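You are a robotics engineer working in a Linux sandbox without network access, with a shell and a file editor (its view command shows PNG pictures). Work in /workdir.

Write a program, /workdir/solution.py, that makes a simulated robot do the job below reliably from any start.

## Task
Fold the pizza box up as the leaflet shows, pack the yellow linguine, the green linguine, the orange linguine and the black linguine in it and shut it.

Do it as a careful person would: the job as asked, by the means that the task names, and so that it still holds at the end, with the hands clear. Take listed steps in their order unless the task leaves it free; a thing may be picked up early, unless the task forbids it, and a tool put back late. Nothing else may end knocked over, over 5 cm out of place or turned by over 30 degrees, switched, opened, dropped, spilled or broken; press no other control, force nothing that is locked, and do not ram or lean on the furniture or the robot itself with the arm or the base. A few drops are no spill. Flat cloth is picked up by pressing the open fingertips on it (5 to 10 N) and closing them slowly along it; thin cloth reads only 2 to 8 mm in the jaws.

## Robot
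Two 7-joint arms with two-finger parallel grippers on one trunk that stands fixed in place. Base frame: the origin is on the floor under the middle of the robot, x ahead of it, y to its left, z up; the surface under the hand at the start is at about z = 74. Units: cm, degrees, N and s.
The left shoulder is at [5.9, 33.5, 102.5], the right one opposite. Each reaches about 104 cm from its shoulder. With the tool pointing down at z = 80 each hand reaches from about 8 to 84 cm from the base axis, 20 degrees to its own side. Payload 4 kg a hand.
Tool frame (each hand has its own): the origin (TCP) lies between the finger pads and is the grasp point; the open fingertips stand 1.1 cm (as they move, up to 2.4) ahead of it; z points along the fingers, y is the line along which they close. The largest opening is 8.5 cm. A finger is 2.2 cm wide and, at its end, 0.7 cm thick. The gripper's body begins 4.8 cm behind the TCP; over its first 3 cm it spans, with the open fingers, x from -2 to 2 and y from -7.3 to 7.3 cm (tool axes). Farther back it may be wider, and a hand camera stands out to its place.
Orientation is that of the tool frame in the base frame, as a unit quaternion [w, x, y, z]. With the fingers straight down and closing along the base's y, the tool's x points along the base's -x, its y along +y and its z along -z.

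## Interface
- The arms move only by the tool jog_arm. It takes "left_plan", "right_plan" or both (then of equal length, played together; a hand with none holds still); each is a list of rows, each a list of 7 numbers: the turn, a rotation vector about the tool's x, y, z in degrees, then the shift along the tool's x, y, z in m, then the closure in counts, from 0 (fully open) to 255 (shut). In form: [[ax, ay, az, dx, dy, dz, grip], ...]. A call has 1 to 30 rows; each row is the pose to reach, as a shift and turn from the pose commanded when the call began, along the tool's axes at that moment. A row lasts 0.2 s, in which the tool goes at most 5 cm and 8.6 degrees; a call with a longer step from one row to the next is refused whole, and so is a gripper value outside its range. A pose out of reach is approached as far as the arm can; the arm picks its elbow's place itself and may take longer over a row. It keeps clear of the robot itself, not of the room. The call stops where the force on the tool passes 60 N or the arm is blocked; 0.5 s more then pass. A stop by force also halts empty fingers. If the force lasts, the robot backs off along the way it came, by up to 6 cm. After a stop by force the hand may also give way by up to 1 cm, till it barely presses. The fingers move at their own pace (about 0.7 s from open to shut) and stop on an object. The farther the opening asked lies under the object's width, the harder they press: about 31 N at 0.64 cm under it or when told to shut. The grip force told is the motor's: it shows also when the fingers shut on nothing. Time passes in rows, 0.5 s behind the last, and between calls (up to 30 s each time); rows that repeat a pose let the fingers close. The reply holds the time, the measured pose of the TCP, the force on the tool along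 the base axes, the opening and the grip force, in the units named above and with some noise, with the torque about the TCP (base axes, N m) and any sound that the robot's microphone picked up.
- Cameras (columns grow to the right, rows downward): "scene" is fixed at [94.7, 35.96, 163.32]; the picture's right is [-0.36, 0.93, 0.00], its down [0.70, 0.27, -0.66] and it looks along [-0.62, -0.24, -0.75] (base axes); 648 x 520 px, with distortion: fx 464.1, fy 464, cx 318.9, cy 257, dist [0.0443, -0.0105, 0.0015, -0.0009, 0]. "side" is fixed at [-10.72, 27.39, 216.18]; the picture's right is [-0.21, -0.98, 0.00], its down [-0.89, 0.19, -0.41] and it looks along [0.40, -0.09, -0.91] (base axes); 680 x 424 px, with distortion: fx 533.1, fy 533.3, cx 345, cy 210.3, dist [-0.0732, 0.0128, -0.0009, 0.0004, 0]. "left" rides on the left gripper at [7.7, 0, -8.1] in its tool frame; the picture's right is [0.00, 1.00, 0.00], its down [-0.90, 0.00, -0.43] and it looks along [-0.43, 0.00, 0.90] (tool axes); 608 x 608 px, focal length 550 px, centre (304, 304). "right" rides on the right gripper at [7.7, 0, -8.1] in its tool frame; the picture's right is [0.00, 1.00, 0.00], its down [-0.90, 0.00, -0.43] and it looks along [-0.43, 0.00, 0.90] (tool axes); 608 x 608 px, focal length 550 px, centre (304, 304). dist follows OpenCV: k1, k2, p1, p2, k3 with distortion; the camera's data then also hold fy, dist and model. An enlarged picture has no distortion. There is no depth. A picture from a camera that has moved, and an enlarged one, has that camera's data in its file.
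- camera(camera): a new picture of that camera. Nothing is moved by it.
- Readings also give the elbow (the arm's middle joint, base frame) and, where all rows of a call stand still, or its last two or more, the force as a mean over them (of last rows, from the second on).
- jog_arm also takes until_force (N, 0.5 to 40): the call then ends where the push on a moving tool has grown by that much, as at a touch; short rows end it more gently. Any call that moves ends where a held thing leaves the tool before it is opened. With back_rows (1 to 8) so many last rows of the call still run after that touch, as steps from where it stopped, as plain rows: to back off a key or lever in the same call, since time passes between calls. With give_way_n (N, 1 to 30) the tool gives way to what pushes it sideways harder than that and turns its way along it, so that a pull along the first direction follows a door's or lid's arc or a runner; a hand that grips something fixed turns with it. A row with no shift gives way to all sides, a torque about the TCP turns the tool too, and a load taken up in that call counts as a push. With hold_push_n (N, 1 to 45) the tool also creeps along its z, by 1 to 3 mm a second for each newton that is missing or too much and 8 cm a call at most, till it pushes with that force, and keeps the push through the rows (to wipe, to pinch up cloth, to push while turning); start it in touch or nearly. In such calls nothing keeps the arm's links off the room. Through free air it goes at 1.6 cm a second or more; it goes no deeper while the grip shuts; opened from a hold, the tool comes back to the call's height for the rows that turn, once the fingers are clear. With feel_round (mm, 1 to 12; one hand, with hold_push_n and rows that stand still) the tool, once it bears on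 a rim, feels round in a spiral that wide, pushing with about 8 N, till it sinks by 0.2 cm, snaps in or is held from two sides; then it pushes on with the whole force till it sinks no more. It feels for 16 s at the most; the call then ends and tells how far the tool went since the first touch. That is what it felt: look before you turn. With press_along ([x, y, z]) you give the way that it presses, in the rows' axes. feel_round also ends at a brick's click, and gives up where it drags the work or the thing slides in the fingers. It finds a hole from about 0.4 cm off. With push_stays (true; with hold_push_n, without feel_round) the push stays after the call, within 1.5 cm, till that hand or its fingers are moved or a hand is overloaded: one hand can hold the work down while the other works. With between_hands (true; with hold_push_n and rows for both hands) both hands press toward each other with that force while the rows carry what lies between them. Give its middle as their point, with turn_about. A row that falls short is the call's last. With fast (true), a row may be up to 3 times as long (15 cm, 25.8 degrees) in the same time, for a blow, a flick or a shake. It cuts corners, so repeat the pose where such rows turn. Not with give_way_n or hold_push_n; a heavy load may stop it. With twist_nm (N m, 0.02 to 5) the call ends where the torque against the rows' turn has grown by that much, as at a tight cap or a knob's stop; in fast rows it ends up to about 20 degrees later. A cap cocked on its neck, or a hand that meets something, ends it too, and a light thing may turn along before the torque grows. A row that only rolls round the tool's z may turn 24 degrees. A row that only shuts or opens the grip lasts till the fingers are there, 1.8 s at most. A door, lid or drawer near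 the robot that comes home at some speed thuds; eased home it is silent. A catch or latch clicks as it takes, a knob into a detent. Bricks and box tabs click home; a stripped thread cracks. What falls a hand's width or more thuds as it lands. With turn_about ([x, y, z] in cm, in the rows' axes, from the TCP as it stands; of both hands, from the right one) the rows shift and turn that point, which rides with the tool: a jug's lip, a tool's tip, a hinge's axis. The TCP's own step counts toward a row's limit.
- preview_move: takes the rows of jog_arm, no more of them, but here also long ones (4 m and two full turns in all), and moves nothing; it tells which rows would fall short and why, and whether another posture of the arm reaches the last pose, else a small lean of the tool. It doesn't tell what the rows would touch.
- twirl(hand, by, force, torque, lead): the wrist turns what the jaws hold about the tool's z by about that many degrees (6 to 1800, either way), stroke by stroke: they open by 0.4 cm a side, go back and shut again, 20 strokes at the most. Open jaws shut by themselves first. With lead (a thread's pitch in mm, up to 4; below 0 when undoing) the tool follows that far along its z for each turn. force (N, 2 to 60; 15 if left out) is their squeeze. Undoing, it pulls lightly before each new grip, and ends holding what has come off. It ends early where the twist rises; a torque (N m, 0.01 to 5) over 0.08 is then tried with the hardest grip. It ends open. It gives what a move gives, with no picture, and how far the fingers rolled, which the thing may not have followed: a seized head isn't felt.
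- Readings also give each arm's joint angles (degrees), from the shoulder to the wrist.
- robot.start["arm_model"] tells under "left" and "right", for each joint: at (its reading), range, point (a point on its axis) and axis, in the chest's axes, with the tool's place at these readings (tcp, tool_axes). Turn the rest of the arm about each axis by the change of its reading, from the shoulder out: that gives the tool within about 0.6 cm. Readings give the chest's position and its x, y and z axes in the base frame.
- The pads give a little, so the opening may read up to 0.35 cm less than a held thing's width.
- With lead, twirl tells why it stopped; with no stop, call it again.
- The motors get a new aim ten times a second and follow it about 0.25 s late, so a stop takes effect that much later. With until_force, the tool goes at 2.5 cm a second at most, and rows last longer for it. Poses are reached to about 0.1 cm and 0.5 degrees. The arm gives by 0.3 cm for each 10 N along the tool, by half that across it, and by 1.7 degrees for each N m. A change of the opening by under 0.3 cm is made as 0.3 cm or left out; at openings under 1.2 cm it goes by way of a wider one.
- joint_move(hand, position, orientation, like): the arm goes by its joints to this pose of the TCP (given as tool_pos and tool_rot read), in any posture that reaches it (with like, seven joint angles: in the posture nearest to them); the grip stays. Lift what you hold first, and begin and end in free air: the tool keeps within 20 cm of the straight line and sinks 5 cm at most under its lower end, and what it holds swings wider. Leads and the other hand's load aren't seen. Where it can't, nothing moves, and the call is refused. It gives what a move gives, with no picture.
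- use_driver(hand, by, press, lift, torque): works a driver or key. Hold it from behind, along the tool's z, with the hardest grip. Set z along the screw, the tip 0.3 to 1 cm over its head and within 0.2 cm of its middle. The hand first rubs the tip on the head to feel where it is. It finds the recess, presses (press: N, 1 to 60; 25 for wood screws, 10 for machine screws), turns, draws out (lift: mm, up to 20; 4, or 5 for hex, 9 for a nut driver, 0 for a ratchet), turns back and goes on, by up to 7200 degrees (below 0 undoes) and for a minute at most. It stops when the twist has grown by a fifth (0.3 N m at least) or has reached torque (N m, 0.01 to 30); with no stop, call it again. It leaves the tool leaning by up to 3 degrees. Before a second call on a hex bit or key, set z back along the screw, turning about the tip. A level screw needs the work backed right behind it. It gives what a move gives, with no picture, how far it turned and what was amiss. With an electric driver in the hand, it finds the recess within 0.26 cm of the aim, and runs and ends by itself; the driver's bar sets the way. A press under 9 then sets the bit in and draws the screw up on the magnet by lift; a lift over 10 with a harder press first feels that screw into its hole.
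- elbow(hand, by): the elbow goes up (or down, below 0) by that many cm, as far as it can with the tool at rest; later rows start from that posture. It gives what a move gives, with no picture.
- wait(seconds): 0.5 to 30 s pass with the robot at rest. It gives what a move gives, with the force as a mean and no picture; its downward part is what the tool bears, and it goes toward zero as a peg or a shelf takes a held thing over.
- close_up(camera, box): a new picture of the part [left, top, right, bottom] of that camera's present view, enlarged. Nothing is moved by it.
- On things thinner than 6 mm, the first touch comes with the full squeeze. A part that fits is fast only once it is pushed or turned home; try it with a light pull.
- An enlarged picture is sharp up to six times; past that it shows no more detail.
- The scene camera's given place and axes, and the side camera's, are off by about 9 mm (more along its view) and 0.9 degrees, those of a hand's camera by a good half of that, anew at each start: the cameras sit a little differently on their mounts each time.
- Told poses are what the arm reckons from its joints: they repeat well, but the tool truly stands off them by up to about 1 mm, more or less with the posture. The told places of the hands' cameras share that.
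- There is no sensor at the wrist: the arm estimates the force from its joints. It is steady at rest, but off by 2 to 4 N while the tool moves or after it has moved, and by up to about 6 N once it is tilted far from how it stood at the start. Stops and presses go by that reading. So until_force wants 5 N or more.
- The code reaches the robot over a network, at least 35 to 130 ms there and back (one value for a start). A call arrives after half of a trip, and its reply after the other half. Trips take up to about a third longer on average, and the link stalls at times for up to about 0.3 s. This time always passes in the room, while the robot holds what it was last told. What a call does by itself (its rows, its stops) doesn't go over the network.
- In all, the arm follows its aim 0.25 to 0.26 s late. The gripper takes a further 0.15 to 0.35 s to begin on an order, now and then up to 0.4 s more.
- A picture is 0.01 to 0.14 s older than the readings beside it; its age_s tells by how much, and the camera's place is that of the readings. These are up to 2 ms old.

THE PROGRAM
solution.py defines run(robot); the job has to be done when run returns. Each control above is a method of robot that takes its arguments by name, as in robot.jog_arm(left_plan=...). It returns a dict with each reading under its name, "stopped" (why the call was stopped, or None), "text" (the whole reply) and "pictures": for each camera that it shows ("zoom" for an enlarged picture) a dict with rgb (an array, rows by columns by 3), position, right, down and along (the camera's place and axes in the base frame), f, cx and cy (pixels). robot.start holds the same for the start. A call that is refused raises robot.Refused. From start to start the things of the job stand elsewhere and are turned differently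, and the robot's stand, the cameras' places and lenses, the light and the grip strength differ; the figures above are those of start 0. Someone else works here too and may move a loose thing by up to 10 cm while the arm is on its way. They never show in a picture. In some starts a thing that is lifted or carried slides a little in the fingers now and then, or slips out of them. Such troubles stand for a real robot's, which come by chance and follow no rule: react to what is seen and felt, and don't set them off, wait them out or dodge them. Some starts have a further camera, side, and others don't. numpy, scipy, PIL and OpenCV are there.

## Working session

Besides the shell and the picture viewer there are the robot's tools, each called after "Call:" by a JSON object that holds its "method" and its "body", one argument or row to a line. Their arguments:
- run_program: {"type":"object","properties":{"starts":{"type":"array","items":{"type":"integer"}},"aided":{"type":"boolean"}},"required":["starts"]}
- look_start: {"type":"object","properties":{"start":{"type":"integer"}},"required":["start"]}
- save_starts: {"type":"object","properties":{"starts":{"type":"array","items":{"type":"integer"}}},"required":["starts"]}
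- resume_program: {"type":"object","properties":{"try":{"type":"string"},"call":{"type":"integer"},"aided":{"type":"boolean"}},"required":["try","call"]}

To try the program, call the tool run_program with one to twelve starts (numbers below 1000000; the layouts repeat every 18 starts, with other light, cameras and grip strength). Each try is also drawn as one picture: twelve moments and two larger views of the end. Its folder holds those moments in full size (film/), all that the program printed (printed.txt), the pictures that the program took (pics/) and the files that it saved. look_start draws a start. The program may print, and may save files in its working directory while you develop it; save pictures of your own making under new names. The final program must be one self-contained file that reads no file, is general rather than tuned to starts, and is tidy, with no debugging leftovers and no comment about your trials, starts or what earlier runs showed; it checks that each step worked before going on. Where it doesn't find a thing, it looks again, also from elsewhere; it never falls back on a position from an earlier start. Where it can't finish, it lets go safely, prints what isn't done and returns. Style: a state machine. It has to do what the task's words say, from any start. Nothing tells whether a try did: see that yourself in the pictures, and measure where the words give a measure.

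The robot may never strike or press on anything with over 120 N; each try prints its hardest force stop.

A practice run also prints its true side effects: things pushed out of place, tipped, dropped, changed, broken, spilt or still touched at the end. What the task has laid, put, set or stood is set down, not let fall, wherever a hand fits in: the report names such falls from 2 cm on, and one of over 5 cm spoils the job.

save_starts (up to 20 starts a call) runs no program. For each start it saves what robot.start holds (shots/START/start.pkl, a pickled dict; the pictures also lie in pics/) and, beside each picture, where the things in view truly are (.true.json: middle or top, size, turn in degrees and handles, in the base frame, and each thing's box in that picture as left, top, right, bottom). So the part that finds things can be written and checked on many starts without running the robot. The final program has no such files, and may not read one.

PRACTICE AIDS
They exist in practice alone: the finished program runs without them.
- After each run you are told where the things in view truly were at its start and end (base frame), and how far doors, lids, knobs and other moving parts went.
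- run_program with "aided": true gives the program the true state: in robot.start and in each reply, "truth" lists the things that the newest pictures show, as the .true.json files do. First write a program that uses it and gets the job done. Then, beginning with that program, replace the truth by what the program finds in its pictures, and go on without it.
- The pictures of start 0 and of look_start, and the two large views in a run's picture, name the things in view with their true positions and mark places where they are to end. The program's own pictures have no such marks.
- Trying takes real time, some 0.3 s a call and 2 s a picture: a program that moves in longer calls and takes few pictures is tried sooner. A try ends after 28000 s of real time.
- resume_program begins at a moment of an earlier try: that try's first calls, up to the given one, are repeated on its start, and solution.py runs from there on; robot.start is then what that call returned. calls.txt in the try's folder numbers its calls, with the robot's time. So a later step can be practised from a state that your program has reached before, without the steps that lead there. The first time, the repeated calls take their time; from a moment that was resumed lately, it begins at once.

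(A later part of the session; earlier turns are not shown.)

```bash
cd /workdir && cat src/50_job.py
```

```text
# ---------------------------------------------------------------------------------------------- the job

TABLE = 74.0
BOARD = 1.0
SLOTS = np.array([(3.3, -3.3), (-3.3, -3.3), (3.3, 3.3), (-3.3, 3.3)])
NEST_GRIP = 4.8
SIDES, WINGS = ('near side', 'far side'), ('near wing', 'far wing')
WIDE, NARROW = 6.5, 4.35
SPRING_BACK = 0.585
WING_UP = 82
TRIES = 5

LID_STATES = [{'back wall': wall, 'lid': lid} for wall, lid in ((90, 91), (85, 76), (78, 62), (54, 54), (45, 30), (40, 0))]

# The spots over which the hands look for the box, and those over which the left hand looks for a nest.
SURVEYS = ((((46, 14), (46, -28)), ((50, -4), (44, -48))), (((34, 6), (32, -34)), ((60, 4), (58, -34))))
NEST_SURVEY = ((46, 22), (46, 0), (32, 34), (62, 26), (46, 48), (32, -14), (60, -10), (44, -30))

# Where a hand looks from: the hand, its camera's place in the box frame, and its angle off the vertical.
STATIONS = {
    'sides': ('right', (0, -17, 32), 18),
    'front': ('left', (0, 8, 32), 0),
    'lid': ('right', (0, -30, 30), 13),
    'tray': ('left', (0, 0, 36), -3),
}
# The views from which each hand learns how its camera sits: place, heading and angle off the vertical.
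CALIBRATION = {
    'left': (((-5, 8, 32), -170, 10), ((0, 8, 26), -90, 12), ((6, 10, 22), 0, 20), ((0, 12, 32), -45, 0)),
    'right': (((0, -14, 30), 90, 18), ((7, -20, 24), 0, 20), ((-2, -22, 32), -45, 10), ((0, -26, 26), -100, 22)),
}
# How a hand holds the box down: the hand, the spot, its lean toward the front, the opening and the force.
HOLDS = {
    'floor': ('left', (0, 1.5), 45, OPEN, 38),
    'floor, near half': ('left', (-1.5, 1.5), 45, NARROW, 35),
    'floor, far half': ('left', (1.5, 1.5), 45, NARROW, 35),
    'floor, front half': ('left', (0, 2.5), 45, NARROW, 25),
    'floor, from behind': ('right', (0, -3), -28, OPEN, 40),
    'lid': ('left', (0, -18.5), 45, OPEN, 40),
    'lid, narrow': ('left', (0, -18.5), 45, NARROW, 40),
}


class Edge(NamedTuple):
    """How a flat panel is raised."""
    station: str
    spot: tuple        # on its crease
    depth: float       # from the crease to the cut edge
    az: float          # the heading of the hand's camera
    push: float        # how far the pad is aimed past the cut edge
    top: float         # how high the pad then goes
    angle: float       # how far the panel is bent over
    crack_hold: str
    bend_hold: str


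EDGES = {
    'near side': Edge('sides', (-8.15, -3.7), 4.25, -90, 2.0, 3.0, 140, 'floor', 'floor, far half'),
    'far side': Edge('sides', (8.15, -3.7), 4.25, -90, 2.0, 3.0, 140, 'floor', 'floor, near half'),
    'inner wall': Edge('front', (0, 13.6), 4.1, -180, 1.7, 3.3, 155, 'floor, from behind', 'floor, from behind'),
    'near wing': Edge('lid', (-7.7, -23.5), 3.5, -90, 2.5, 2.6, 146, 'lid', 'lid, narrow'),
    'far wing': Edge('lid', (7.7, -23.5), 3.5, -90, 2.0, 2.6, 151, 'lid', 'lid, narrow'),
    'flap': Edge('lid', (0, -29.15), 3.45, 0, 2.0, 2.6, 136, 'lid, narrow', 'lid, narrow'),
}
# Each ear's corner of the floor, and the camera's heading while it is folded.
EARS = {'near back ear': (-1, -1, -45), 'far back ear': (1, -1, 45), 'near front ear': (-1, 1, -135), 'far front ear': (1, 1, -45)}


def leans(*directions, sizes=(8, 16, 24, 32)):
    """No added lean, and then ever more of it toward each of the directions."""
    return [vec(0, 0)] + [size * heading(az)[:2] for size in sizes for az in directions]


def rising(angle):
    """The direction, in the box frame, of a panel behind the floor that has been raised by this angle."""
    return vec(0, -np.cos(np.radians(angle)), np.sin(np.radians(angle)))


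def any_angle(name):
    return [{name: angle} for angle in (0, 22, 42, 62, 80, 90, 100)]


def tips(box, point, az, lean=(0, 0), width=0.0):
    """The pose that has the fingers' ends over a point of the box frame, and their lowest corner at its height."""
    pose = vec(0, 0, 0, az + box.yaw, *(box.axes[:2, :2] @ lean), width)
    axes = tool_axes(pose)
    drop = 1.1 * abs(axes[2, 0]) + (0.75 + width / 2) * abs(axes[2, 1])
    return moved(pose, box.world(point) + Z * drop - axes[:, 2] * finger_length(width))


def pad(box, point, az, lean, width, toward):
    """The pose that has the inner lower edge of the finger on the side `toward` at a point of the box frame."""
    pose = vec(0, 0, 0, az + box.yaw, *(box.axes[:2, :2] @ lean), width)
    axes = tool_axes(pose)
    side = np.sign(axes[:, 1] @ box.axes @ toward)
    return moved(pose, box.world(point) + Z * 0.8 * abs(axes[2, 0]) - axes @ (0, side * width / 2, finger_length(width)))


def front_pad(box, x, y, z, lean, width):
    return pad(box, (x, y, z), -180, (0, lean), width, Y)


def behind_lid(box, angle, gap=0.0):
    """The pose that has the shut fingers against the lid's outside, when the lid is raised by this angle."""
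    lean = np.interp(angle, (14, 50, 90, 150), (68, 60, 50, 35))
    pose = vec(0, 0, 0, 90 + box.yaw, *(box.axes[:2, :2] @ (0, -lean)), 0)
    axes, normal = tool_axes(pose), rising(angle - 90)
    half = 1.1 * abs(axes[:, 0] @ box.axes @ normal)
    point = vec(0, -8.6, 0.15) + 4.3 * rising(min(angle, 90)) + 13 * rising(angle) + normal * (0.15 + half + gap)
    return moved(pose, box.world(point) - axes[:, 2] * finger_length(0))


def on_wing(box, name, lean, width):
    """The pose that has the jaws round a wing, close to the back wall, with the wrist leaning toward the flap."""
    R, t = (part[NAMES.index(name)] for part in box.frames())
    out, cos, sin = PANELS[name].out, np.cos(np.radians(lean)), np.sin(np.radians(lean))
    camera, fingers = R @ (-Y * cos - out * sin), R @ (Y * sin - out * cos)
    ends = R @ (PANELS[name].crease + out * 1.4 - Y * 19) + t
    return pose_of(ends - fingers * finger_length(0), np.column_stack([camera, np.cross(fingers, camera), fingers]), box.yaw - 90, width)


def round_nest(base, az, lean, width):
    """The pose that has the jaws round a nest whose underside has its middle at `base`."""
    pose = vec(0, 0, 0, az, *(-lean * heading(az)[:2]), width)
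    axes = tool_axes(pose)
    middle = base + Z * (0.5 + 1.1 * abs(axes[2, 0]) + 0.9 * abs(axes[2, 2]))
    return moved(pose, middle - axes[:, 2] * (finger_length(5.3) - 0.9))


def jaw_headings(nest, others, box):
    """The camera's headings, best first, at which the fingers round a nest keep clear of other nests and of the tray."""
    def room(az):
        fingers = [nest + side * 4.4 * heading(az + 90) for side in (1, -1)]
        return min([np.linalg.norm((finger - other)[:2]) - NEST_RADIUS for finger in fingers for other in others]
                   + [abs(np.abs(box.local(finger)[:2]).max() - 8.2) for finger in fingers] + [3.3])
    headings = sorted(range(-135, 46, 5), key=lambda az: 0.004 * abs(az + 45) - room(az))
    return [az for az in headings if room(az) > min(room(headings[0]) - 0.2, 2.5)]


class GiveUp(Exception):
    """The job cannot be finished."""


class Job:
    """The state machine. Each state does one step, looks at the outcome and names the state that comes next."""

    def __init__(self, robot):
        self.arms = Arms(robot)
        self.mounts = {hand: np.zeros(6) for hand in HANDS}
        self.box = Box(45, -16, 0, TABLE)
        self.guesses = [{}]
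        self.work_place = None
        self.calibrated = False
        self.station, self.looked_from = 'sides', None
        self.holds = {}
        self.bends = {name: edge.angle for name, edge in EDGES.items()}
        self.nests, self.homes, self.in_tray = {}, {}, {}
        self.way_back = []
        self.tries = Counter()

    def run(self):
        state = 'find'
        while state != 'done':
            try:
                state = getattr(self, state)()
            except Trouble as trouble:
                print(f'{state}: {trouble}')
                state = 'recover'
            except GiveUp as reason:
                print(f'giving up: {reason}')
                state = 'finish'

    def next_state(self):
        """The first of the leaflet's steps that the box, as last seen, still lacks."""
        folds = self.box.folds
        raised = [name for name in SIDES if folds[name] > UP]
        if not self.calibrated:
            return 'calibrate'
        if self.is_shut():
            return 'finish'
        if raised and self.box.gap(self.work_place) > 3 and self.box.lid_angle < 60 and self.tries['sliding the box'] < TRIES:
            return 'place'
        if not self.box.latched:
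            if len(raised) < 2:
                return 'side'
            if any(folds[name] < UP for name in EARS):
                return 'ear'
            return 'inner_wall' if folds['inner wall'] < UP else 'front_wall'
        if self.box.lid_angle < CRACKED and self.low_lid_edges():
            return 'lid_edge'
        if folds['back wall'] < 30 and not self.in_tray and self.tries['raising the back wall'] < 3:
            return 'back_wall'
        return 'pack' if self.unpacked() else 'shut'

    def is_shut(self):
        return self.box.lid_angle > 177

    def unpacked(self):
        """The colours that are not yet in the tray, or lie there in the way of the others or of the lid."""
        def lies_well(colour):
            x, y, z = np.abs(self.in_tray[colour])
            return z < 1 and (min(x, y) > 2.4 or len(self.in_tray) == len(COLOURS) or self.tries[f'packing the {colour} linguine'] > 3)
        return [colour for colour in COLOURS if colour not in self.in_tray or not lies_well(colour)]

    def low_lid_edges(self):
        def least(name):
            return WING_UP if name in WINGS and self.tries['raising the ' + name] < 3 else 72
        return [name for name in (*WINGS, 'flap') if self.box.folds[name] < least(name)]

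    def count_try(self, step, most=TRIES):
        self.tries[step] += 1
        if self.tries[step] > most:
            raise GiveUp(f'{step} failed {most} times')

    def note(self, *what):
        pass

    # -------------------------------------------------------------------------- looking

    def view(self, hand):
        picture = self.arms.call('camera', camera=hand)['pictures'][hand]
        return View(picture, hand, self.mounts[hand], self.arms.width(hand))

    def view_from(self, hand, place, az, pitch):
        """A view from a place in the room, or from as near to it as the arm reaches."""
        def poses(variant):
            return [self.arms.within_reach(hand, eye(place, az + variant[0], pitch + variant[1]))]
        self.go(hand, poses(self.arms.choose(hand, poses, ((0, 0), (0, -10), (25, 0), (25, -10), (-25, 0), (0, 10))))[0])
        self.arms.raise_elbow(hand)
        return self.view(hand)

    def look(self, station):
        """Find the box anew, and which of the guesses at its folds is right."""
        hand, place, pitch = STATIONS[station]
        side = np.sign(self.box.local(self.arms.aim[hand][:3])[0]) or 1
        self.station, views = station, []
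        for shifts in ((4 * side, 0, 0), (-4 * side, 0, 0)), ((-2 * side, 3, 6), (2 * side, -3, 6)):
            views += [self.view_from(hand, self.box.world(vec(*place) + shift), self.box.yaw - 90, pitch) for shift in shifts]
            if self.read_box(views):
                self.guesses, self.looked_from = [{}], station
                if station == 'tray':
                    self.read_tray(views[:2])
                return
        raise Trouble('the box is not where it was')

    def read_box(self, views):
        fit = best_fit(self.box, views, self.guesses)
        if fit.sound:
            self.box = fit.box
        return fit.sound

    def read_tray(self, views):
        """Measure the lid where it covers the tray, and else see which nests lie in it."""
        if self.box.lid_angle > 125:
            gape = lid_gape(self.box, views)
            self.box = self.box.folded({'lid': (140 if gape is None else 180 - gape) - self.box.folds['back wall']})
        elif self.box.lid_angle < 60:
            nests = locate_nests(views, self.box.z + CARD)
            self.nests.update(nests)
            self.in_tray = {colour: at for colour, at in zip(nests, map(self.box.local, nests.values())) if np.abs(at[:2]).max() < 6.2}

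    def expect(self, guesses, station=None):
        """Note what the step that begins may make of the box, and from where that is best seen."""
        self.guesses, self.station, self.looked_from = guesses, station or self.station, None

    def find_nest(self, colour):
        """Look at a nest from straight above, having searched the table for it if need be.

        Returns its place, and the heading of its axis if it stands on its rim.
        """
        z = self.box.z + BOARD
        for spot in (None, *NEST_SURVEY):
            if spot:
                view = self.view_from('left', vec(*spot, z + 47), -90, 0)
                self.nests.update(find_nests(view, z))
                tipped = colour not in self.nests and find_tipped_nest(view, z, colour, self.nests.values())
                if tipped:
                    self.nests[colour] = tipped[0]
            if colour in self.nests:
                above = vec(*self.nests.pop(colour)[:2], z + 28)
                views = [self.view_from('left', above + X * dx, -90, 0) for dx in (4, -4)]
                self.nests.update(locate_nests(views, z))
                if colour in self.nests:
                    return self.nests[colour], None
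                first, second = (find_tipped_nest(view, z, colour, self.nests.values()) for view in views)
                if first and second and np.linalg.norm(first[0] - second[0]) < 2:
                    self.nests[colour] = (first[0] + second[0]) / 2
                    return self.nests[colour], first[1] + wrap(2 * (second[1] - first[1])) / 4
        raise Trouble(f'the {colour} linguine is not to be seen')

    # -------------------------------------------------------------------------- moving about and holding the box down

    def go(self, hand, pose):
        """Take a hand to a pose in free air, rising before it crosses and sinking after."""
        start = self.arms.aim[hand]
        rise = pose[2] - start[2]
        if np.linalg.norm(pose[:2] - start[:2]) < 3 or abs(rise) < 3:
            self.arms.travel(hand, [pose])
        else:
            self.arms.travel(hand, [moved(start, Z * 0.7 * rise) if rise > 0 else moved(pose, Z * -0.7 * rise), pose])

    def stand_back(self, hand):
        """Take a hand out of the other's way."""
        self.let_go(hand)
        spot = (0, 22, 22) if hand == 'left' else (0, -38, 22)
        self.go(hand, tips(self.box, spot, -90))
        self.arms.raise_elbow(hand)

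    def hold(self, name):
        hand, spot, lean, width, force = HOLDS[name]
        other = other_hand(hand)
        if self.holds.get(hand) == name and np.linalg.norm(self.box.local(self.arms.pose(hand)[:3])[:2] - spot) < 3:
            return
        self.let_go(hand, 6)
        if other in self.holds or abs(self.box.local(self.arms.aim[other][:3])[1] - spot[1]) < 9:
            self.stand_back(other)
< truncated lines 318-547 >
    def front_wall(self):
        """Raise the front wall, roll the inner wall down over the ears, and press its tabs into the slots."""
        self.count_try('latching the front wall')
        self.get_ready('floor, from behind', 'front')
        arms, x = self.arms, -3.5
        if self.box.folds['front wall'] < 30:
            lift = [(15.2, 7, 10), (15.2, 0.8, 10), (15.2, 0.15, 10), (12.9, 0.15, 10), (12.8, 1, 10), (12.5, 2, 10), (11.9, 3, 12), (11.4, 3, 18)]
        else:
            lift = [(13.8, 7, 28), (13.8, 1.8, 28), (12, 2.2, 28)]
        path = [front_pad(self.box, x, *p, WIDE) for p in (*lift, (10, 3.6, 28), (8.8, 4, 35))]
        self.go('left', path[0])
        arms.approach('left', path[1])
        self.expect([LATCHED] + [{'front wall': angle, 'wall top': top, 'inner wall': 86} for angle in (0, 20, 40, 56) for top in (0, 30)], 'front')
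        clicks = arms.clicks
        try:
            arms.stroke('left', path[2:], 0.5)
            self.note('raised', 'left')
            arms.stroke('left', [front_pad(self.box, x, 8.8, 4, 35, 3.7)] * 4)
            for y, z, lean in ((5.6, 4.6, 25), (5.7, 3.6, 18), (6, 2.8, 10), (6.5, 2.2, 5), (7.1, 1.6, 0), (7.7, 1.1, 0), (8.3, 0.9, 0)):
                width = (8.85 - y) / np.cos(np.radians(lean))
                arms.stroke('left', [front_pad(self.box, x, 8.85, z - width * np.sin(np.radians(lean)), lean, width)] * 3, 0.5)
            self.note('rolled', 'left')
            if 0.7 < arms.width('left') < 2.5:
                self.press_tabs_home(x)
        finally:
            arms.stroke('left', [front_pad(self.box, x, 9.2, 1.5, 0, width) for width in (2, 3, 4, 5, 6, 7)])
            arms.lift('left', 10)
        if arms.clicks >= clicks + 2:
            self.expect([LATCHED])
        self.look('front')
        return self.next_state()

    def press_tabs_home(self, x):
        """While the left hand keeps the rolled wall together, the right presses on its top."""
        arms = self.arms
        arms.jaws('left', 1.3)
        arms.stroke('left', [front_pad(self.box, x, 8.85, 1.5, 0, 1.3)] * 2, 0.5)
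        self.let_go('right')
        arms.jaws('left', 0.7, 6)
        self.note('pinched', 'left')
        self.box = self.box.shifted(*(self.box.axes[:2, 1] * (self.box.local(arms.pose('left')[:3])[1] - 8.3)))

        def poses(lean):
            return [tips(self.box, point, -90, lean) for point in ((5.3, -4, 9), (5.3, 8.25, 8), (5.3, 8.25, 6), (5.3, 8.25, 4.4))]
        behind, over, near, down = poses(arms.choose('right', poses, ((22, -8), (18, -16), (12, -24))))
        arms.travel('right', [behind, over, near])
        clicks = arms.clicks
        arms.feel('right', down)
        arms.lean_on('right', 42)
        self.note('pressed', 'left', 'right')
        for squeeze in (0.7, 0.3, 0.6, 0.0):
            arms.jaws('left', squeeze, 6)
            self.note(f'jaw {squeeze}', 'left', 'right')
            arms.jaws('left', 1.3, 8)
            self.note(f'jaw eased', 'left', 'right')
            if arms.clicks >= clicks + 2:
                break
        arms.lift('right', 4)
        arms.travel('right', [behind])
        self.stand_back('right')

    def lid_edge(self):
        """Raise a wing or the flap. A wing has to end just short of upright, to slip into the tray and stay there."""
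        name = self.low_lid_edges()[0]
        if self.box.folds[name] > UP:
            self.bends[name] = min(self.bends[name] + (WING_UP - self.box.folds[name]) / SPRING_BACK, 162)
        self.raise_edge(name, self.bend)
        return self.next_state()

    def get_behind_lid(self, angle):
        via = [tips(self.box, (0, -35, 20), 45, (0, -10)), tips(self.box, (0, -35, 14), 90, (0, -40))]
        start = behind_lid(self.box, angle, 0.3)
        self.go('right', via[0])
        self.arms.travel('right', [via[1], backed(start, 7)])
        self.arms.stroke('right', [start], 2)

    def leave_lid(self):
        self.arms.settle('right')
        self.arms.travel('right', [backed(self.arms.aim['right'], 6), tips(self.box, (0, -35, 20), 90, (0, -30))])

    def lift_lid(self):
        """Break the back wall's crease, and not the lid's, by swinging the lid up by a wing."""
        arms, box = self.arms, self.box

        def poses(variant):
            grasp = on_wing(box, *variant, 3)
            return [backed(grasp, 7), grasp, *(on_wing(box.folded({'back wall': angle, 'lid': 0}), *variant, 0)
                                               for angle in (10, 20, 30, 40, 50, 60, 50, 40, 26) if angle > box.lid_angle)]
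        over, grasp, *arc = poses(arms.choose('right', poses, [(name, lean) for lean in (30, 22, 38) for name in WINGS]))
        self.go('right', over)
        arms.approach('right', grasp)
        arms.jaws('right', 0)
        self.note('wing pinched', 'right')
        if arms.width('right') < 0.12:
            raise Trouble('the jaws missed the wing')
        arms.stroke('right', arc[:-3], 1.5, carrying=True)
        arms.wait(4)
        self.note('lifted', 'right', 'left')
        arms.stroke('right', arc[-3:], 1.5)
        arms.jaws('right', 3, 3)
        arms.stroke('right', [backed(arms.aim['right'], 9)], 2)

    def back_wall(self):
        """Lift the lid off the table, then push the back wall upright from behind."""
        self.count_try('raising the back wall')
        arms = self.arms
        self.get_ready('floor, front half', 'lid')
        self.expect([{'back wall': wall, 'lid': lid} for wall, lid in ((0, 0), (12, 0), (22, 0), (32, 0), (42, 0), (7, 44))], 'tray')
        if self.box.lid_angle < 15:
            self.lift_lid()
        self.get_behind_lid(14)
        self.note('behind', 'right')
        arms.stroke('right', [behind_lid(self.box, angle) for angle in (25, 40, 50, 60, 70, 80, 90, 98)], 1.5)
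        arms.wait(5)
        arms.stroke('right', [behind_lid(self.box, angle) for angle in (90, 75, 60, 45, 28)], 2.5, 6)
        self.leave_lid()
        self.let_go('left', 12)
        self.look('tray')
        return self.next_state()

    def grip_nest(self, colour, down, up):
        """Shut the jaws gently on a nest, and note the way back in case it cannot be brought to its place."""
        self.arms.jaws('left', NEST_GRIP)
        self.note('gripped', 'left')
        if not NEST_GRIP + 0.12 < self.arms.width('left') < 6:
            self.arms.jaws('left', 7.6)
            raise Trouble(f'the jaws missed the {colour} linguine')
        self.way_back = [up, opened(down, NEST_GRIP)]

    def set_nest_down(self, colour, way, low):
        arms = self.arms
        try:
            arms.stroke('left', way, 2.5, 8, carrying=True)
            if arms.stroke('left', [low], 0.4, until_force=6, carrying=True) and arms.aim['left'][2] > low[2] + 2.2:
                raise Trouble(f'something is in the way of the {colour} linguine')
        finally:
            self.nests[colour] = backed(arms.aim['left'], -1.2)[:3]
        self.note('low', 'left')
        self.way_back = []
        arms.jaws('left', 6.3, 3)

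    def lay_flat(self, colour, nest, axis):
        """Take a nest that has fallen onto its rim, and turn it over where it first stood."""
        home = self.homes.get(colour, nest)

        def poses(variant):
            pick, put, (lean, turned) = variant

            def at(z, width):
                return round_nest(vec(*nest[:2], self.box.z + z), pick, lean, width)
            low = round_nest(home, put, turned, NEST_GRIP)
            return [at(8, 7.6), at(1.2, 7.6), at(7.2, NEST_GRIP), moved(low, Z * 6), low, opened(moved(low, Z * 9), 6.3)]
        picks = sorted((wrap(axis + flip + 70) - 70 for flip in (0, 180)), key=lambda az: abs(az + 70))
        variants = [(pick, put, both) for both in ((0, 50), (-10, 45), (10, 58)) for pick in picks for put in (-90, -45, -135, 0)]
        over, down, up, across, low, away = poses(self.arms.choose('left', poses, variants))
        self.go('left', over)
        self.arms.approach('left', down)
        self.grip_nest(colour, down, up)
        self.set_nest_down(colour, [up, across], low)
        self.arms.travel('left', [away])

    def carry_path(self, nest, goal):
        """The places of a nest's underside on its way to over its goal: just high enough for the walls, and lower inside."""
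        track = np.linspace(nest, goal, int(np.linalg.norm(goal - nest) / 2.4) + 2)
        track[:, 2] = self.box.z + np.interp(np.abs(self.box.local(track)[:, :2]).max(axis=1), (3.5, 7), (4.8, 5.6))
        track[:3, 2] = np.maximum(track[:3, 2], nest[2] + 1)
        return track

    def pack(self):
        """Take the next nest and set it down in a free corner of the tray."""
        arms, colour = self.arms, self.unpacked()[0]
        self.count_try(f'packing the {colour} linguine', 8)
        nest, axis = self.find_nest(colour)
        if axis is not None:
            self.note(f'tipped {colour} {np.round(nest, 1)} {axis:.0f}')
            self.lay_flat(colour, nest, axis)
            return 'pack'
        others = [base for name, base in self.nests.items() if name != colour]
        taken = [at[:2] for name, at in self.in_tray.items() if name != colour]
        slot = max(SLOTS, key=lambda slot: min([np.linalg.norm(slot - at) for at in taken] + [5.5]))
        goal, put = self.box.world((*slot, CARD + 0.1)), self.box.yaw - 45
        track = self.carry_path(nest, goal)

        def poses(variant):
            pick, lean = variant
            carried = [round_nest(base, az, lean, NEST_GRIP) for base, az in zip(track, np.linspace(pick, put, len(track)))]
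            return [round_nest(nest + Z * 5, pick, lean, 7.6), round_nest(nest, pick, lean, 7.6), *carried,
                    round_nest(goal, put, lean, NEST_GRIP), round_nest(goal + Z * 9, put, lean, 6.3)]
        variants = [(az, lean) for lean in (0, 10, -7, 20, -14, 30, 38) for az in jaw_headings(nest, others, self.box)[::2]]
        over, down, *way, low, away = poses(arms.choose('left', poses, variants))
        self.go('left', over)
        seen = find_nests(self.view('left'), nest[2])
        self.note(f'{colour} {np.round(nest, 1)} {np.round(seen.get(colour, nest * 0) - nest, 1)}')
        if colour not in seen or np.linalg.norm(seen[colour] - nest) > 1.5:
            self.nests.update(seen)
            return 'pack'
        arms.approach('left', down)
        ground = arms.feel('left', moved(down, Z * -(1.1 + BOARD))) - BOARD
        down = moved(down, Z * ground * (ground > -BOARD - 0.35))
        arms.stroke('left', [down] * 2)
        self.note(f'ground {ground:.2f}', 'left')
        self.grip_nest(colour, down, way[0])
        self.homes.setdefault(colour, nest)
        self.set_nest_down(colour, way, low)
        arms.travel('left', [away])
        self.look('tray')
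        return self.next_state()

    def shut(self):
        """Push the lid over, tuck its flap in behind the front wall, and press it home."""
        self.count_try('shutting the lid')
        arms, box = self.arms, self.box

        def push_lid(*angles, stride):
            if arms.stroke('right', [behind_lid(box, angle) for angle in angles], stride, until_force=16):
                raise Trouble('the lid jams')
        self.go('left', tips(box, (0, 7.7, 8), -90, (0, 45)))
        arms.approach('left', tips(box, (0, 7.7, 5.8), -90, (0, 45)))
        arms.feel('left', tips(box, (0, 7.7, 4.6), -90, (0, 45)))
        arms.lean_on('left', 12)
        self.get_behind_lid(min(box.folds['back wall'], 50) - 12)
        self.expect(LID_STATES, 'tray')
        push_lid(*range(40, 140, 10), 142, stride=0.5)
        self.note('142', 'right')
        arms.settle('left')
        arms.stroke('left', [moved(arms.aim['left'], Z * 0.8)], 0.5)
        arms.settle('left')
        arms.travel('left', [tips(box, (0, 11.5, 5.3), -90, (0, 60))])
        push_lid(150, 158, 166, stride=0.4)
        self.note('166', 'right')
        arms.stroke('left', [tips(box, (0, y, 5), -90, (0, 60)) for y in (9.2, 7.8)], 0.3)
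        self.note('tucked', 'left')
        push_lid(171, stride=0.3)
        self.note('171', 'right')
        arms.travel('left', [tips(box, (0, 11, 5.3), -90, (0, 60)), tips(box, (0, 15, 10), -90, (0, 50))])
        push_lid(177, 183, stride=0.3)
        arms.wait(6)
        self.note('183', 'right')
        arms.stroke('right', [behind_lid(box, 172)], 0.3)
        self.leave_lid()
        self.seat_front_wall()
        self.look('tray')
        return self.next_state()

    def seat_front_wall(self):
        """Press the top of the front wall level again, as its tabs have some play in their slots."""
        def poses(lean):
            return [tips(self.box, (0, 8, z), -90, lean) for z in (11, 6, WALL_HEIGHT)]
        over, near, down = poses(self.arms.choose('left', poses, leans(180, 135)))
        self.go('left', over)
        self.arms.approach('left', near)
        self.arms.feel('left', down)
        self.note('on top', 'left')
        self.arms.lean_on('left', 25)
        self.note('seated', 'left')
        self.arms.lift('left', 8)

    # -------------------------------------------------------------------------- getting clear

    def put_back(self):
        """Set a nest that is still in the jaws down where it was taken."""
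        arms, way, self.way_back = self.arms, self.way_back, []
        if way and arms.width('left') > NEST_GRIP + 0.12:
            arms.stroke('left', [moved(arms.aim['left'], Z * max(way[0][2] - arms.aim['left'][2], 0)), way[0]], 2.5, 8)
            arms.stroke('left', way[1:], 0.4, until_force=6)
            arms.jaws('left', 7.6)

    def clear_hands(self):
        """Let go of everything, and draw each hand out the way its fingers point."""
        arms = self.arms
        self.put_back()
        for hand in sorted(HANDS, key=self.holds.__contains__):
            self.let_go(hand)
            arms.settle(hand)
            if 0.12 < arms.width(hand) < 3:
                arms.jaws(hand, arms.width(hand) + 2.5)
            if arms.aim[hand][2] < self.box.z + 22:
                arms.stroke(hand, [arms.within_reach(hand, backed(arms.aim[hand], 7))], 1.5)
                arms.travel(hand, [moved(arms.aim[hand], Z * max(self.box.z + 26 - arms.aim[hand][2], 0))])

    def recover(self):
        self.count_try('starting over after a mishap', 15)
        self.clear_hands()
        return 'find'

    def finish(self):
        """Take the hands clear, and tell what is left undone."""
        try:
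            self.clear_hands()
        except Trouble as trouble:
            print(f'the hands may not be clear: {trouble}')
        undone = [f'the {colour} linguine is not packed' for colour in self.unpacked()]
        if not self.box.latched or self.box.folds['back wall'] < 30:
            undone.insert(0, 'the box is not folded up')
        if not self.is_shut():
            undone.append('the box is not shut')
        print('; '.join(undone) or 'the box is folded up, packed and shut')
        return 'done'


def run(robot):
    Job(robot).run()
```

```bash
cd /workdir && sed -n 312,552p src/50_job.py
```

```text
        other = other_hand(hand)
        if self.holds.get(hand) == name and np.linalg.norm(self.box.local(self.arms.pose(hand)[:3])[:2] - spot) < 3:
            return
        self.let_go(hand, 6)
        if other in self.holds or abs(self.box.local(self.arms.aim[other][:3])[1] - spot[1]) < 9:
            self.stand_back(other)

        def poses(swing):
            return [tips(self.box, (*spot, z), swing - 90, turn(Z * swing)[:2, :2] @ (0, lean), width) for z in (6, 1.3, CARD)]
        over, near, down = poses(self.arms.choose(hand, poses, (0, 12, 24, -12, 36)))
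        self.go(hand, over)
        self.arms.approach(hand, near)
        self.arms.feel(hand, down)
        self.arms.lean_on(hand, force)
        self.note('hold ' + name, hand)
        self.holds[hand], self.looked_from = name, None

    def let_go(self, hand, height=9):
        if self.holds.pop(hand, None):
            self.arms.lift(hand, height)

    def get_ready(self, hold, station):
        """Have the box held down, and seen by the hand that is to work on it."""
        for _ in range(3):
            self.hold(hold)
            if self.looked_from == station:
                return
            self.look(station)
        raise Trouble('the box does not stay under the hand')

    # -------------------------------------------------------------------------- finding and placing the box

    def find(self):
        """Survey the table with both hands' cameras, and from other places too if the box is not found."""
        views = []
        for survey in SURVEYS:
            for spots in survey:
                order = list(zip(HANDS, spots))
                if sum(self.arms.aim[hand][1] - spot[1] for hand, spot in order) > 0:
                    order.reverse()
                views += [self.view_from(hand, vec(*spot, self.box.z + 48), -90, 5) for hand, spot in order]
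            if self.read_table(views):
                break
        else:
            raise Trouble('the box is not to be seen')
        if self.calibrated:
            self.stand_back(other_hand(STATIONS[self.station][0]))
            self.look(self.station)
        return self.next_state()

    def read_table(self, views):
        chart = Chart((10, 90), (-80, 50), self.box.z)
        yaws = self.box.yaw + np.arange(-45, 46, 3) if self.calibrated else np.arange(-180, 180, 3)
        mounts = None if self.calibrated else dict(self.mounts)
        fit = max((fit_box(search_box(self.box.folded(guess), views, chart, yaws), views, mounts=mounts, windows=(24, 16, 10, 6, 3))
                   for guess in self.guesses), key=Fit.score)
        self.note(f'survey {fit.found}/{fit.expected} {fit.doubt:.3f}')
        if fit.share < 0.45:
            return False
        self.box = fit.box.folded(self.box.folds)
        self.mounts.update(mounts or {})
        self.work_place = self.work_place or plan_work_place(fit.box, clutter(fit.box, views, chart), chart)
        return True

    def calibrate(self):
        """Learn how each hand's camera sits, from its views of the flat blank."""
        for hand in HANDS:
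            self.stand_back(other_hand(hand))
            views = [self.view_from(hand, self.box.world(place), az + self.box.yaw, pitch) for place, az, pitch in CALIBRATION[hand]]
            mounts = {hand: self.mounts[hand]}
            fit = fit_box(self.box, views, mounts=mounts, windows=(48, 32, 20, 12, 8, 5, 3, 3))
            self.note(f'cal {np.round(mounts[hand], 2)} {fit.found}/{fit.expected} {fit.doubt:.3f}')
            if not fit.sound:
                raise Trouble(f'the views of the {hand} hand do not agree')
            self.box, self.mounts[hand] = fit.box, mounts[hand]
        self.calibrated = True
        return self.next_state()

    def place(self):
        """Take the box by a raised side and slide it to where both hands can work on it."""
        self.count_try('sliding the box')
        arms, start, goal = self.arms, self.box, self.work_place
        self.stand_back('left')
        self.let_go('right')
        change = vec(goal.x - start.x, goal.y - start.y, wrap(goal.yaw - start.yaw))

        def poses(variant):
            name, lean = variant
            x = PANELS[name].out[0] * (8.15 + 2.8 / np.tan(np.radians(start.folds[name])))
            track = [tips(start.shifted(*(t * change)), (x, 0, 2), -90, lean) for t in np.linspace(0, 1, 7)]
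            return [opened(moved(track[0], Z * 5), 2.5), opened(track[0], 2.5), *track, opened(moved(track[-1], Z * 6), 2.5)]
        variants = [(name, lean) for lean in leans(90, -90) for name in SIDES if start.folds[name] > UP]
        over, down, *track, up = poses(arms.choose('right', poses, variants))
        self.go('right', over)
        arms.approach('right', down)
        self.expect(self.guesses)
        arms.jaws('right', 0)
        if arms.width('right') > 0.12:
            arms.stroke('right', track, 0.8, 2, carrying=True)
            self.box = goal.folded(start.folds)
        self.note('slid', 'right')
        arms.jaws('right', 2.5)
        arms.stroke('right', [opened(moved(arms.aim['right'], Z * 6), 2.5)], 1.5)
        self.look('sides' if start.folds['back wall'] < CRACKED else 'tray')
        return self.next_state()

    # -------------------------------------------------------------------------- strokes

    def edge_pose(self, name, reach, height, width, lean):
        edge, out = EDGES[name], PANELS[name].out
        return pad(self.box, vec(*edge.spot, height) + out * reach, edge.az, 6 * out[:2] + lean, width, out)

    @staticmethod
    def edge_leans(name):
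        along = azimuth(PANELS[name].out) + 90
        return leans(along, along + 180)

    def crack_path(self, name, lean, table=0.0):
        edge = EDGES[name]
        push = edge.push + 0.3 * min(self.tries['raising the ' + name] - 1, 2)
        arc = [(np.sqrt(edge.depth ** 2 - z ** 2) - push, table + z) for z in np.linspace(0, edge.top, 13)]
        points = [(edge.depth + 0.9, 6), (edge.depth + 0.9, 0.9), (edge.depth + 0.9, 0), (edge.depth + 0.6, table),
                  *arc, (edge.depth + 1, edge.top), (edge.depth + 1, 7)]
        return [self.edge_pose(name, *point, WIDE, lean) for point in points]

    def crack(self, name):
        """Break a flat panel's crease: push a finger pad against its cut edge, and lift the edge by friction."""
        arms, hand = self.arms, STATIONS[EDGES[name].station][0]
        lean = arms.choose(hand, lambda lean: self.crack_path(name, lean), self.edge_leans(name))
        over, near, down, *_ = self.crack_path(name, lean)
        self.go(hand, over)
        arms.approach(hand, near)
        table = arms.feel(hand, down)
        path = self.crack_path(name, lean, np.clip(table, -0.4, 0.3) - 0.08)[3:]
        self.expect(any_angle(name))
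        arms.stroke(hand, path[:-2], 0.4)
        if arms.width(hand) > WIDE + 0.13:
            self.expect([{name: 22}])
        self.note(f'cracked {table:.2f} {np.round(lean)}', *HANDS)
        arms.stroke(hand, path[-2:], 1.5)

    def bend_path(self, name, lean):
        depth, angle = EDGES[name].depth, self.bends[name]

        def point(fold):
            cos, sin = np.cos(np.radians(fold)), np.sin(np.radians(fold))
            if fold < 90:
                return depth * cos + 0.15 * sin - 0.3, max(0.25, 0.15 + depth * sin - 0.95)
            return (depth - 0.95) * cos + 0.15 * sin - 0.3, 0.15 + (depth - 0.95) * sin
        points = [(depth + 0.6, 6), (depth + 0.6, 0.35), *map(point, np.linspace(12, angle, 22)),
                  *map(point, np.linspace(angle, 70, 8)), (depth * 0.34 + 0.8, 7)]
        return [self.edge_pose(name, *p, NARROW, lean) for p in points]

    def bend(self, name):
        """Fold a cracked panel far over and keep it there a while, so that its crease takes a set."""
        arms, hand = self.arms, STATIONS[EDGES[name].station][0]
        path = self.bend_path(name, arms.choose(hand, lambda lean: self.bend_path(name, lean), self.edge_leans(name)))
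        self.go(hand, path[0])
        arms.approach(hand, path[1])
        self.expect(any_angle(name))
        arms.stroke(hand, path[2:24])
        arms.wait(5)
        self.note('bent', hand)
        arms.stroke(hand, path[24:], 1.5)

    def raise_edge(self, name, bend):
        """Crack a panel's crease where that is still needed, and bend the panel over."""
        edge = EDGES[name]
        self.count_try('raising the ' + name)
        if self.box.folds[name] < CRACKED:
            self.get_ready(edge.crack_hold, edge.station)
        if self.box.folds[name] < CRACKED:
            self.crack(name)
            self.look(edge.station)
        if self.box.folds[name] >= CRACKED:
            self.get_ready(edge.bend_hold, edge.station)
            bend(name)
            self.look(edge.station)

    # -------------------------------------------------------------------------- the leaflet's steps

    def side(self):
        def effort(name):
            return self.arms.shortfall('right', self.crack_path(name, vec(0, 0)))
        self.raise_edge(min((name for name in SIDES if self.box.folds[name] <= UP), key=effort), self.bend)
        return self.next_state()

    def ear(self):
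        """Sweep an ear of a raised side inward with the shut fingers."""
        name = next(name for name in EARS if self.box.folds[name] < UP)
        self.count_try('folding the ' + name)
        sx, sy, az = EARS[name]
        hold, station = ('floor, from behind', 'front') if sy > 0 else ('floor, front half', 'sides')
        self.get_ready(hold, station)
        arms, hand, wall = self.arms, STATIONS[station][0], np.radians(80)
        up, inward, along = vec(sx * np.cos(wall), 0, np.sin(wall)), vec(-sx * np.sin(wall), 0, np.cos(wall)), vec(0, sy, 0)
        crease, axes = vec(sx * 8.15, sy * 8.33, 0.15) + up * 2.7, turn(Z * az)

        def pose(lean, fold, gap=0.0, rise=0.0):
            """At first the fingers lean outward and push low, or they would fold the side and not its ear."""
            cos, sin, late = np.cos(np.radians(fold)), np.sin(np.radians(fold)), np.clip((fold - 45) / 55, 0, 1)
            normal = along * sin - inward * cos
            half = 1.1 * abs(axes[:, 0] @ normal) + abs(axes[:, 1] @ normal)
            point = crease + 3 * (along * cos + inward * sin) + normal * (0.15 + half + gap)
            return tips(self.box, (*point[:2], 1 + late + rise), az, lean + (sx * 8 * (1 - late), 0))

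        def poses(lean):
            folds = [*np.linspace(0, 142, 20), *np.linspace(142, 75, 7)]
            return [pose(lean, 0, 1.2, 5.5), pose(lean, 0, 1), *(pose(lean, fold) for fold in folds), pose(lean, 75, 0.5), pose(lean, 75, 0.5, 6.5)]
        path = poses(arms.choose(hand, poses, leans(90 * sy, sizes=(8, 16, 24, 32, 38)) + leans(90 * sy + 45 * sx * sy, -90 * sy, 0)))
        self.go(hand, path[0])
        arms.approach(hand, path[1])
        self.expect(any_angle(name))
        arms.stroke(hand, path[2:22], 1.2)
        arms.wait(5)
        self.note('ear', hand)
        arms.stroke(hand, path[22:], 2)
        self.look(station)
        return self.next_state()

    def inner_wall(self):
        """Crease the inner wall while the front wall still lies on the table."""
        def fold_over(name):
            over = [(19, 6, 20), (19, 0.6, 20), (17.5, 0.6, 20), (16.3, 1.6, 20), (15, 2.4, 20), (13.5, 2.8, 20), (12.3, 2.7, 15),
                    (11.5, 2.3, 10), (11, 1.7, 5), (10.8, 1.2, 0), (10.8, 0.8, 0), (11, 1.7, 5), (12, 3, 15), (14, 4, 20), (16, 7, 20)]
            path = [front_pad(self.box, 0, *p, 0) for p in over]
            self.go('left', path[0])
            self.arms.approach('left', path[1])
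            self.expect(any_angle(name))
            self.arms.stroke('left', path[2:-4], 0.7)
            self.arms.wait(5)
            self.note('inner', 'left')
            self.arms.stroke('left', path[-4:])
        self.raise_edge('inner wall', fold_over)
        return self.next_state()

    def front_wall(self):
        """Raise the front wall, roll the inner wall down over the ears, and press its tabs into the slots."""
        self.count_try('latching the front wall')
        self.get_ready('floor, from behind', 'front')
        arms, x = self.arms, -3.5
```

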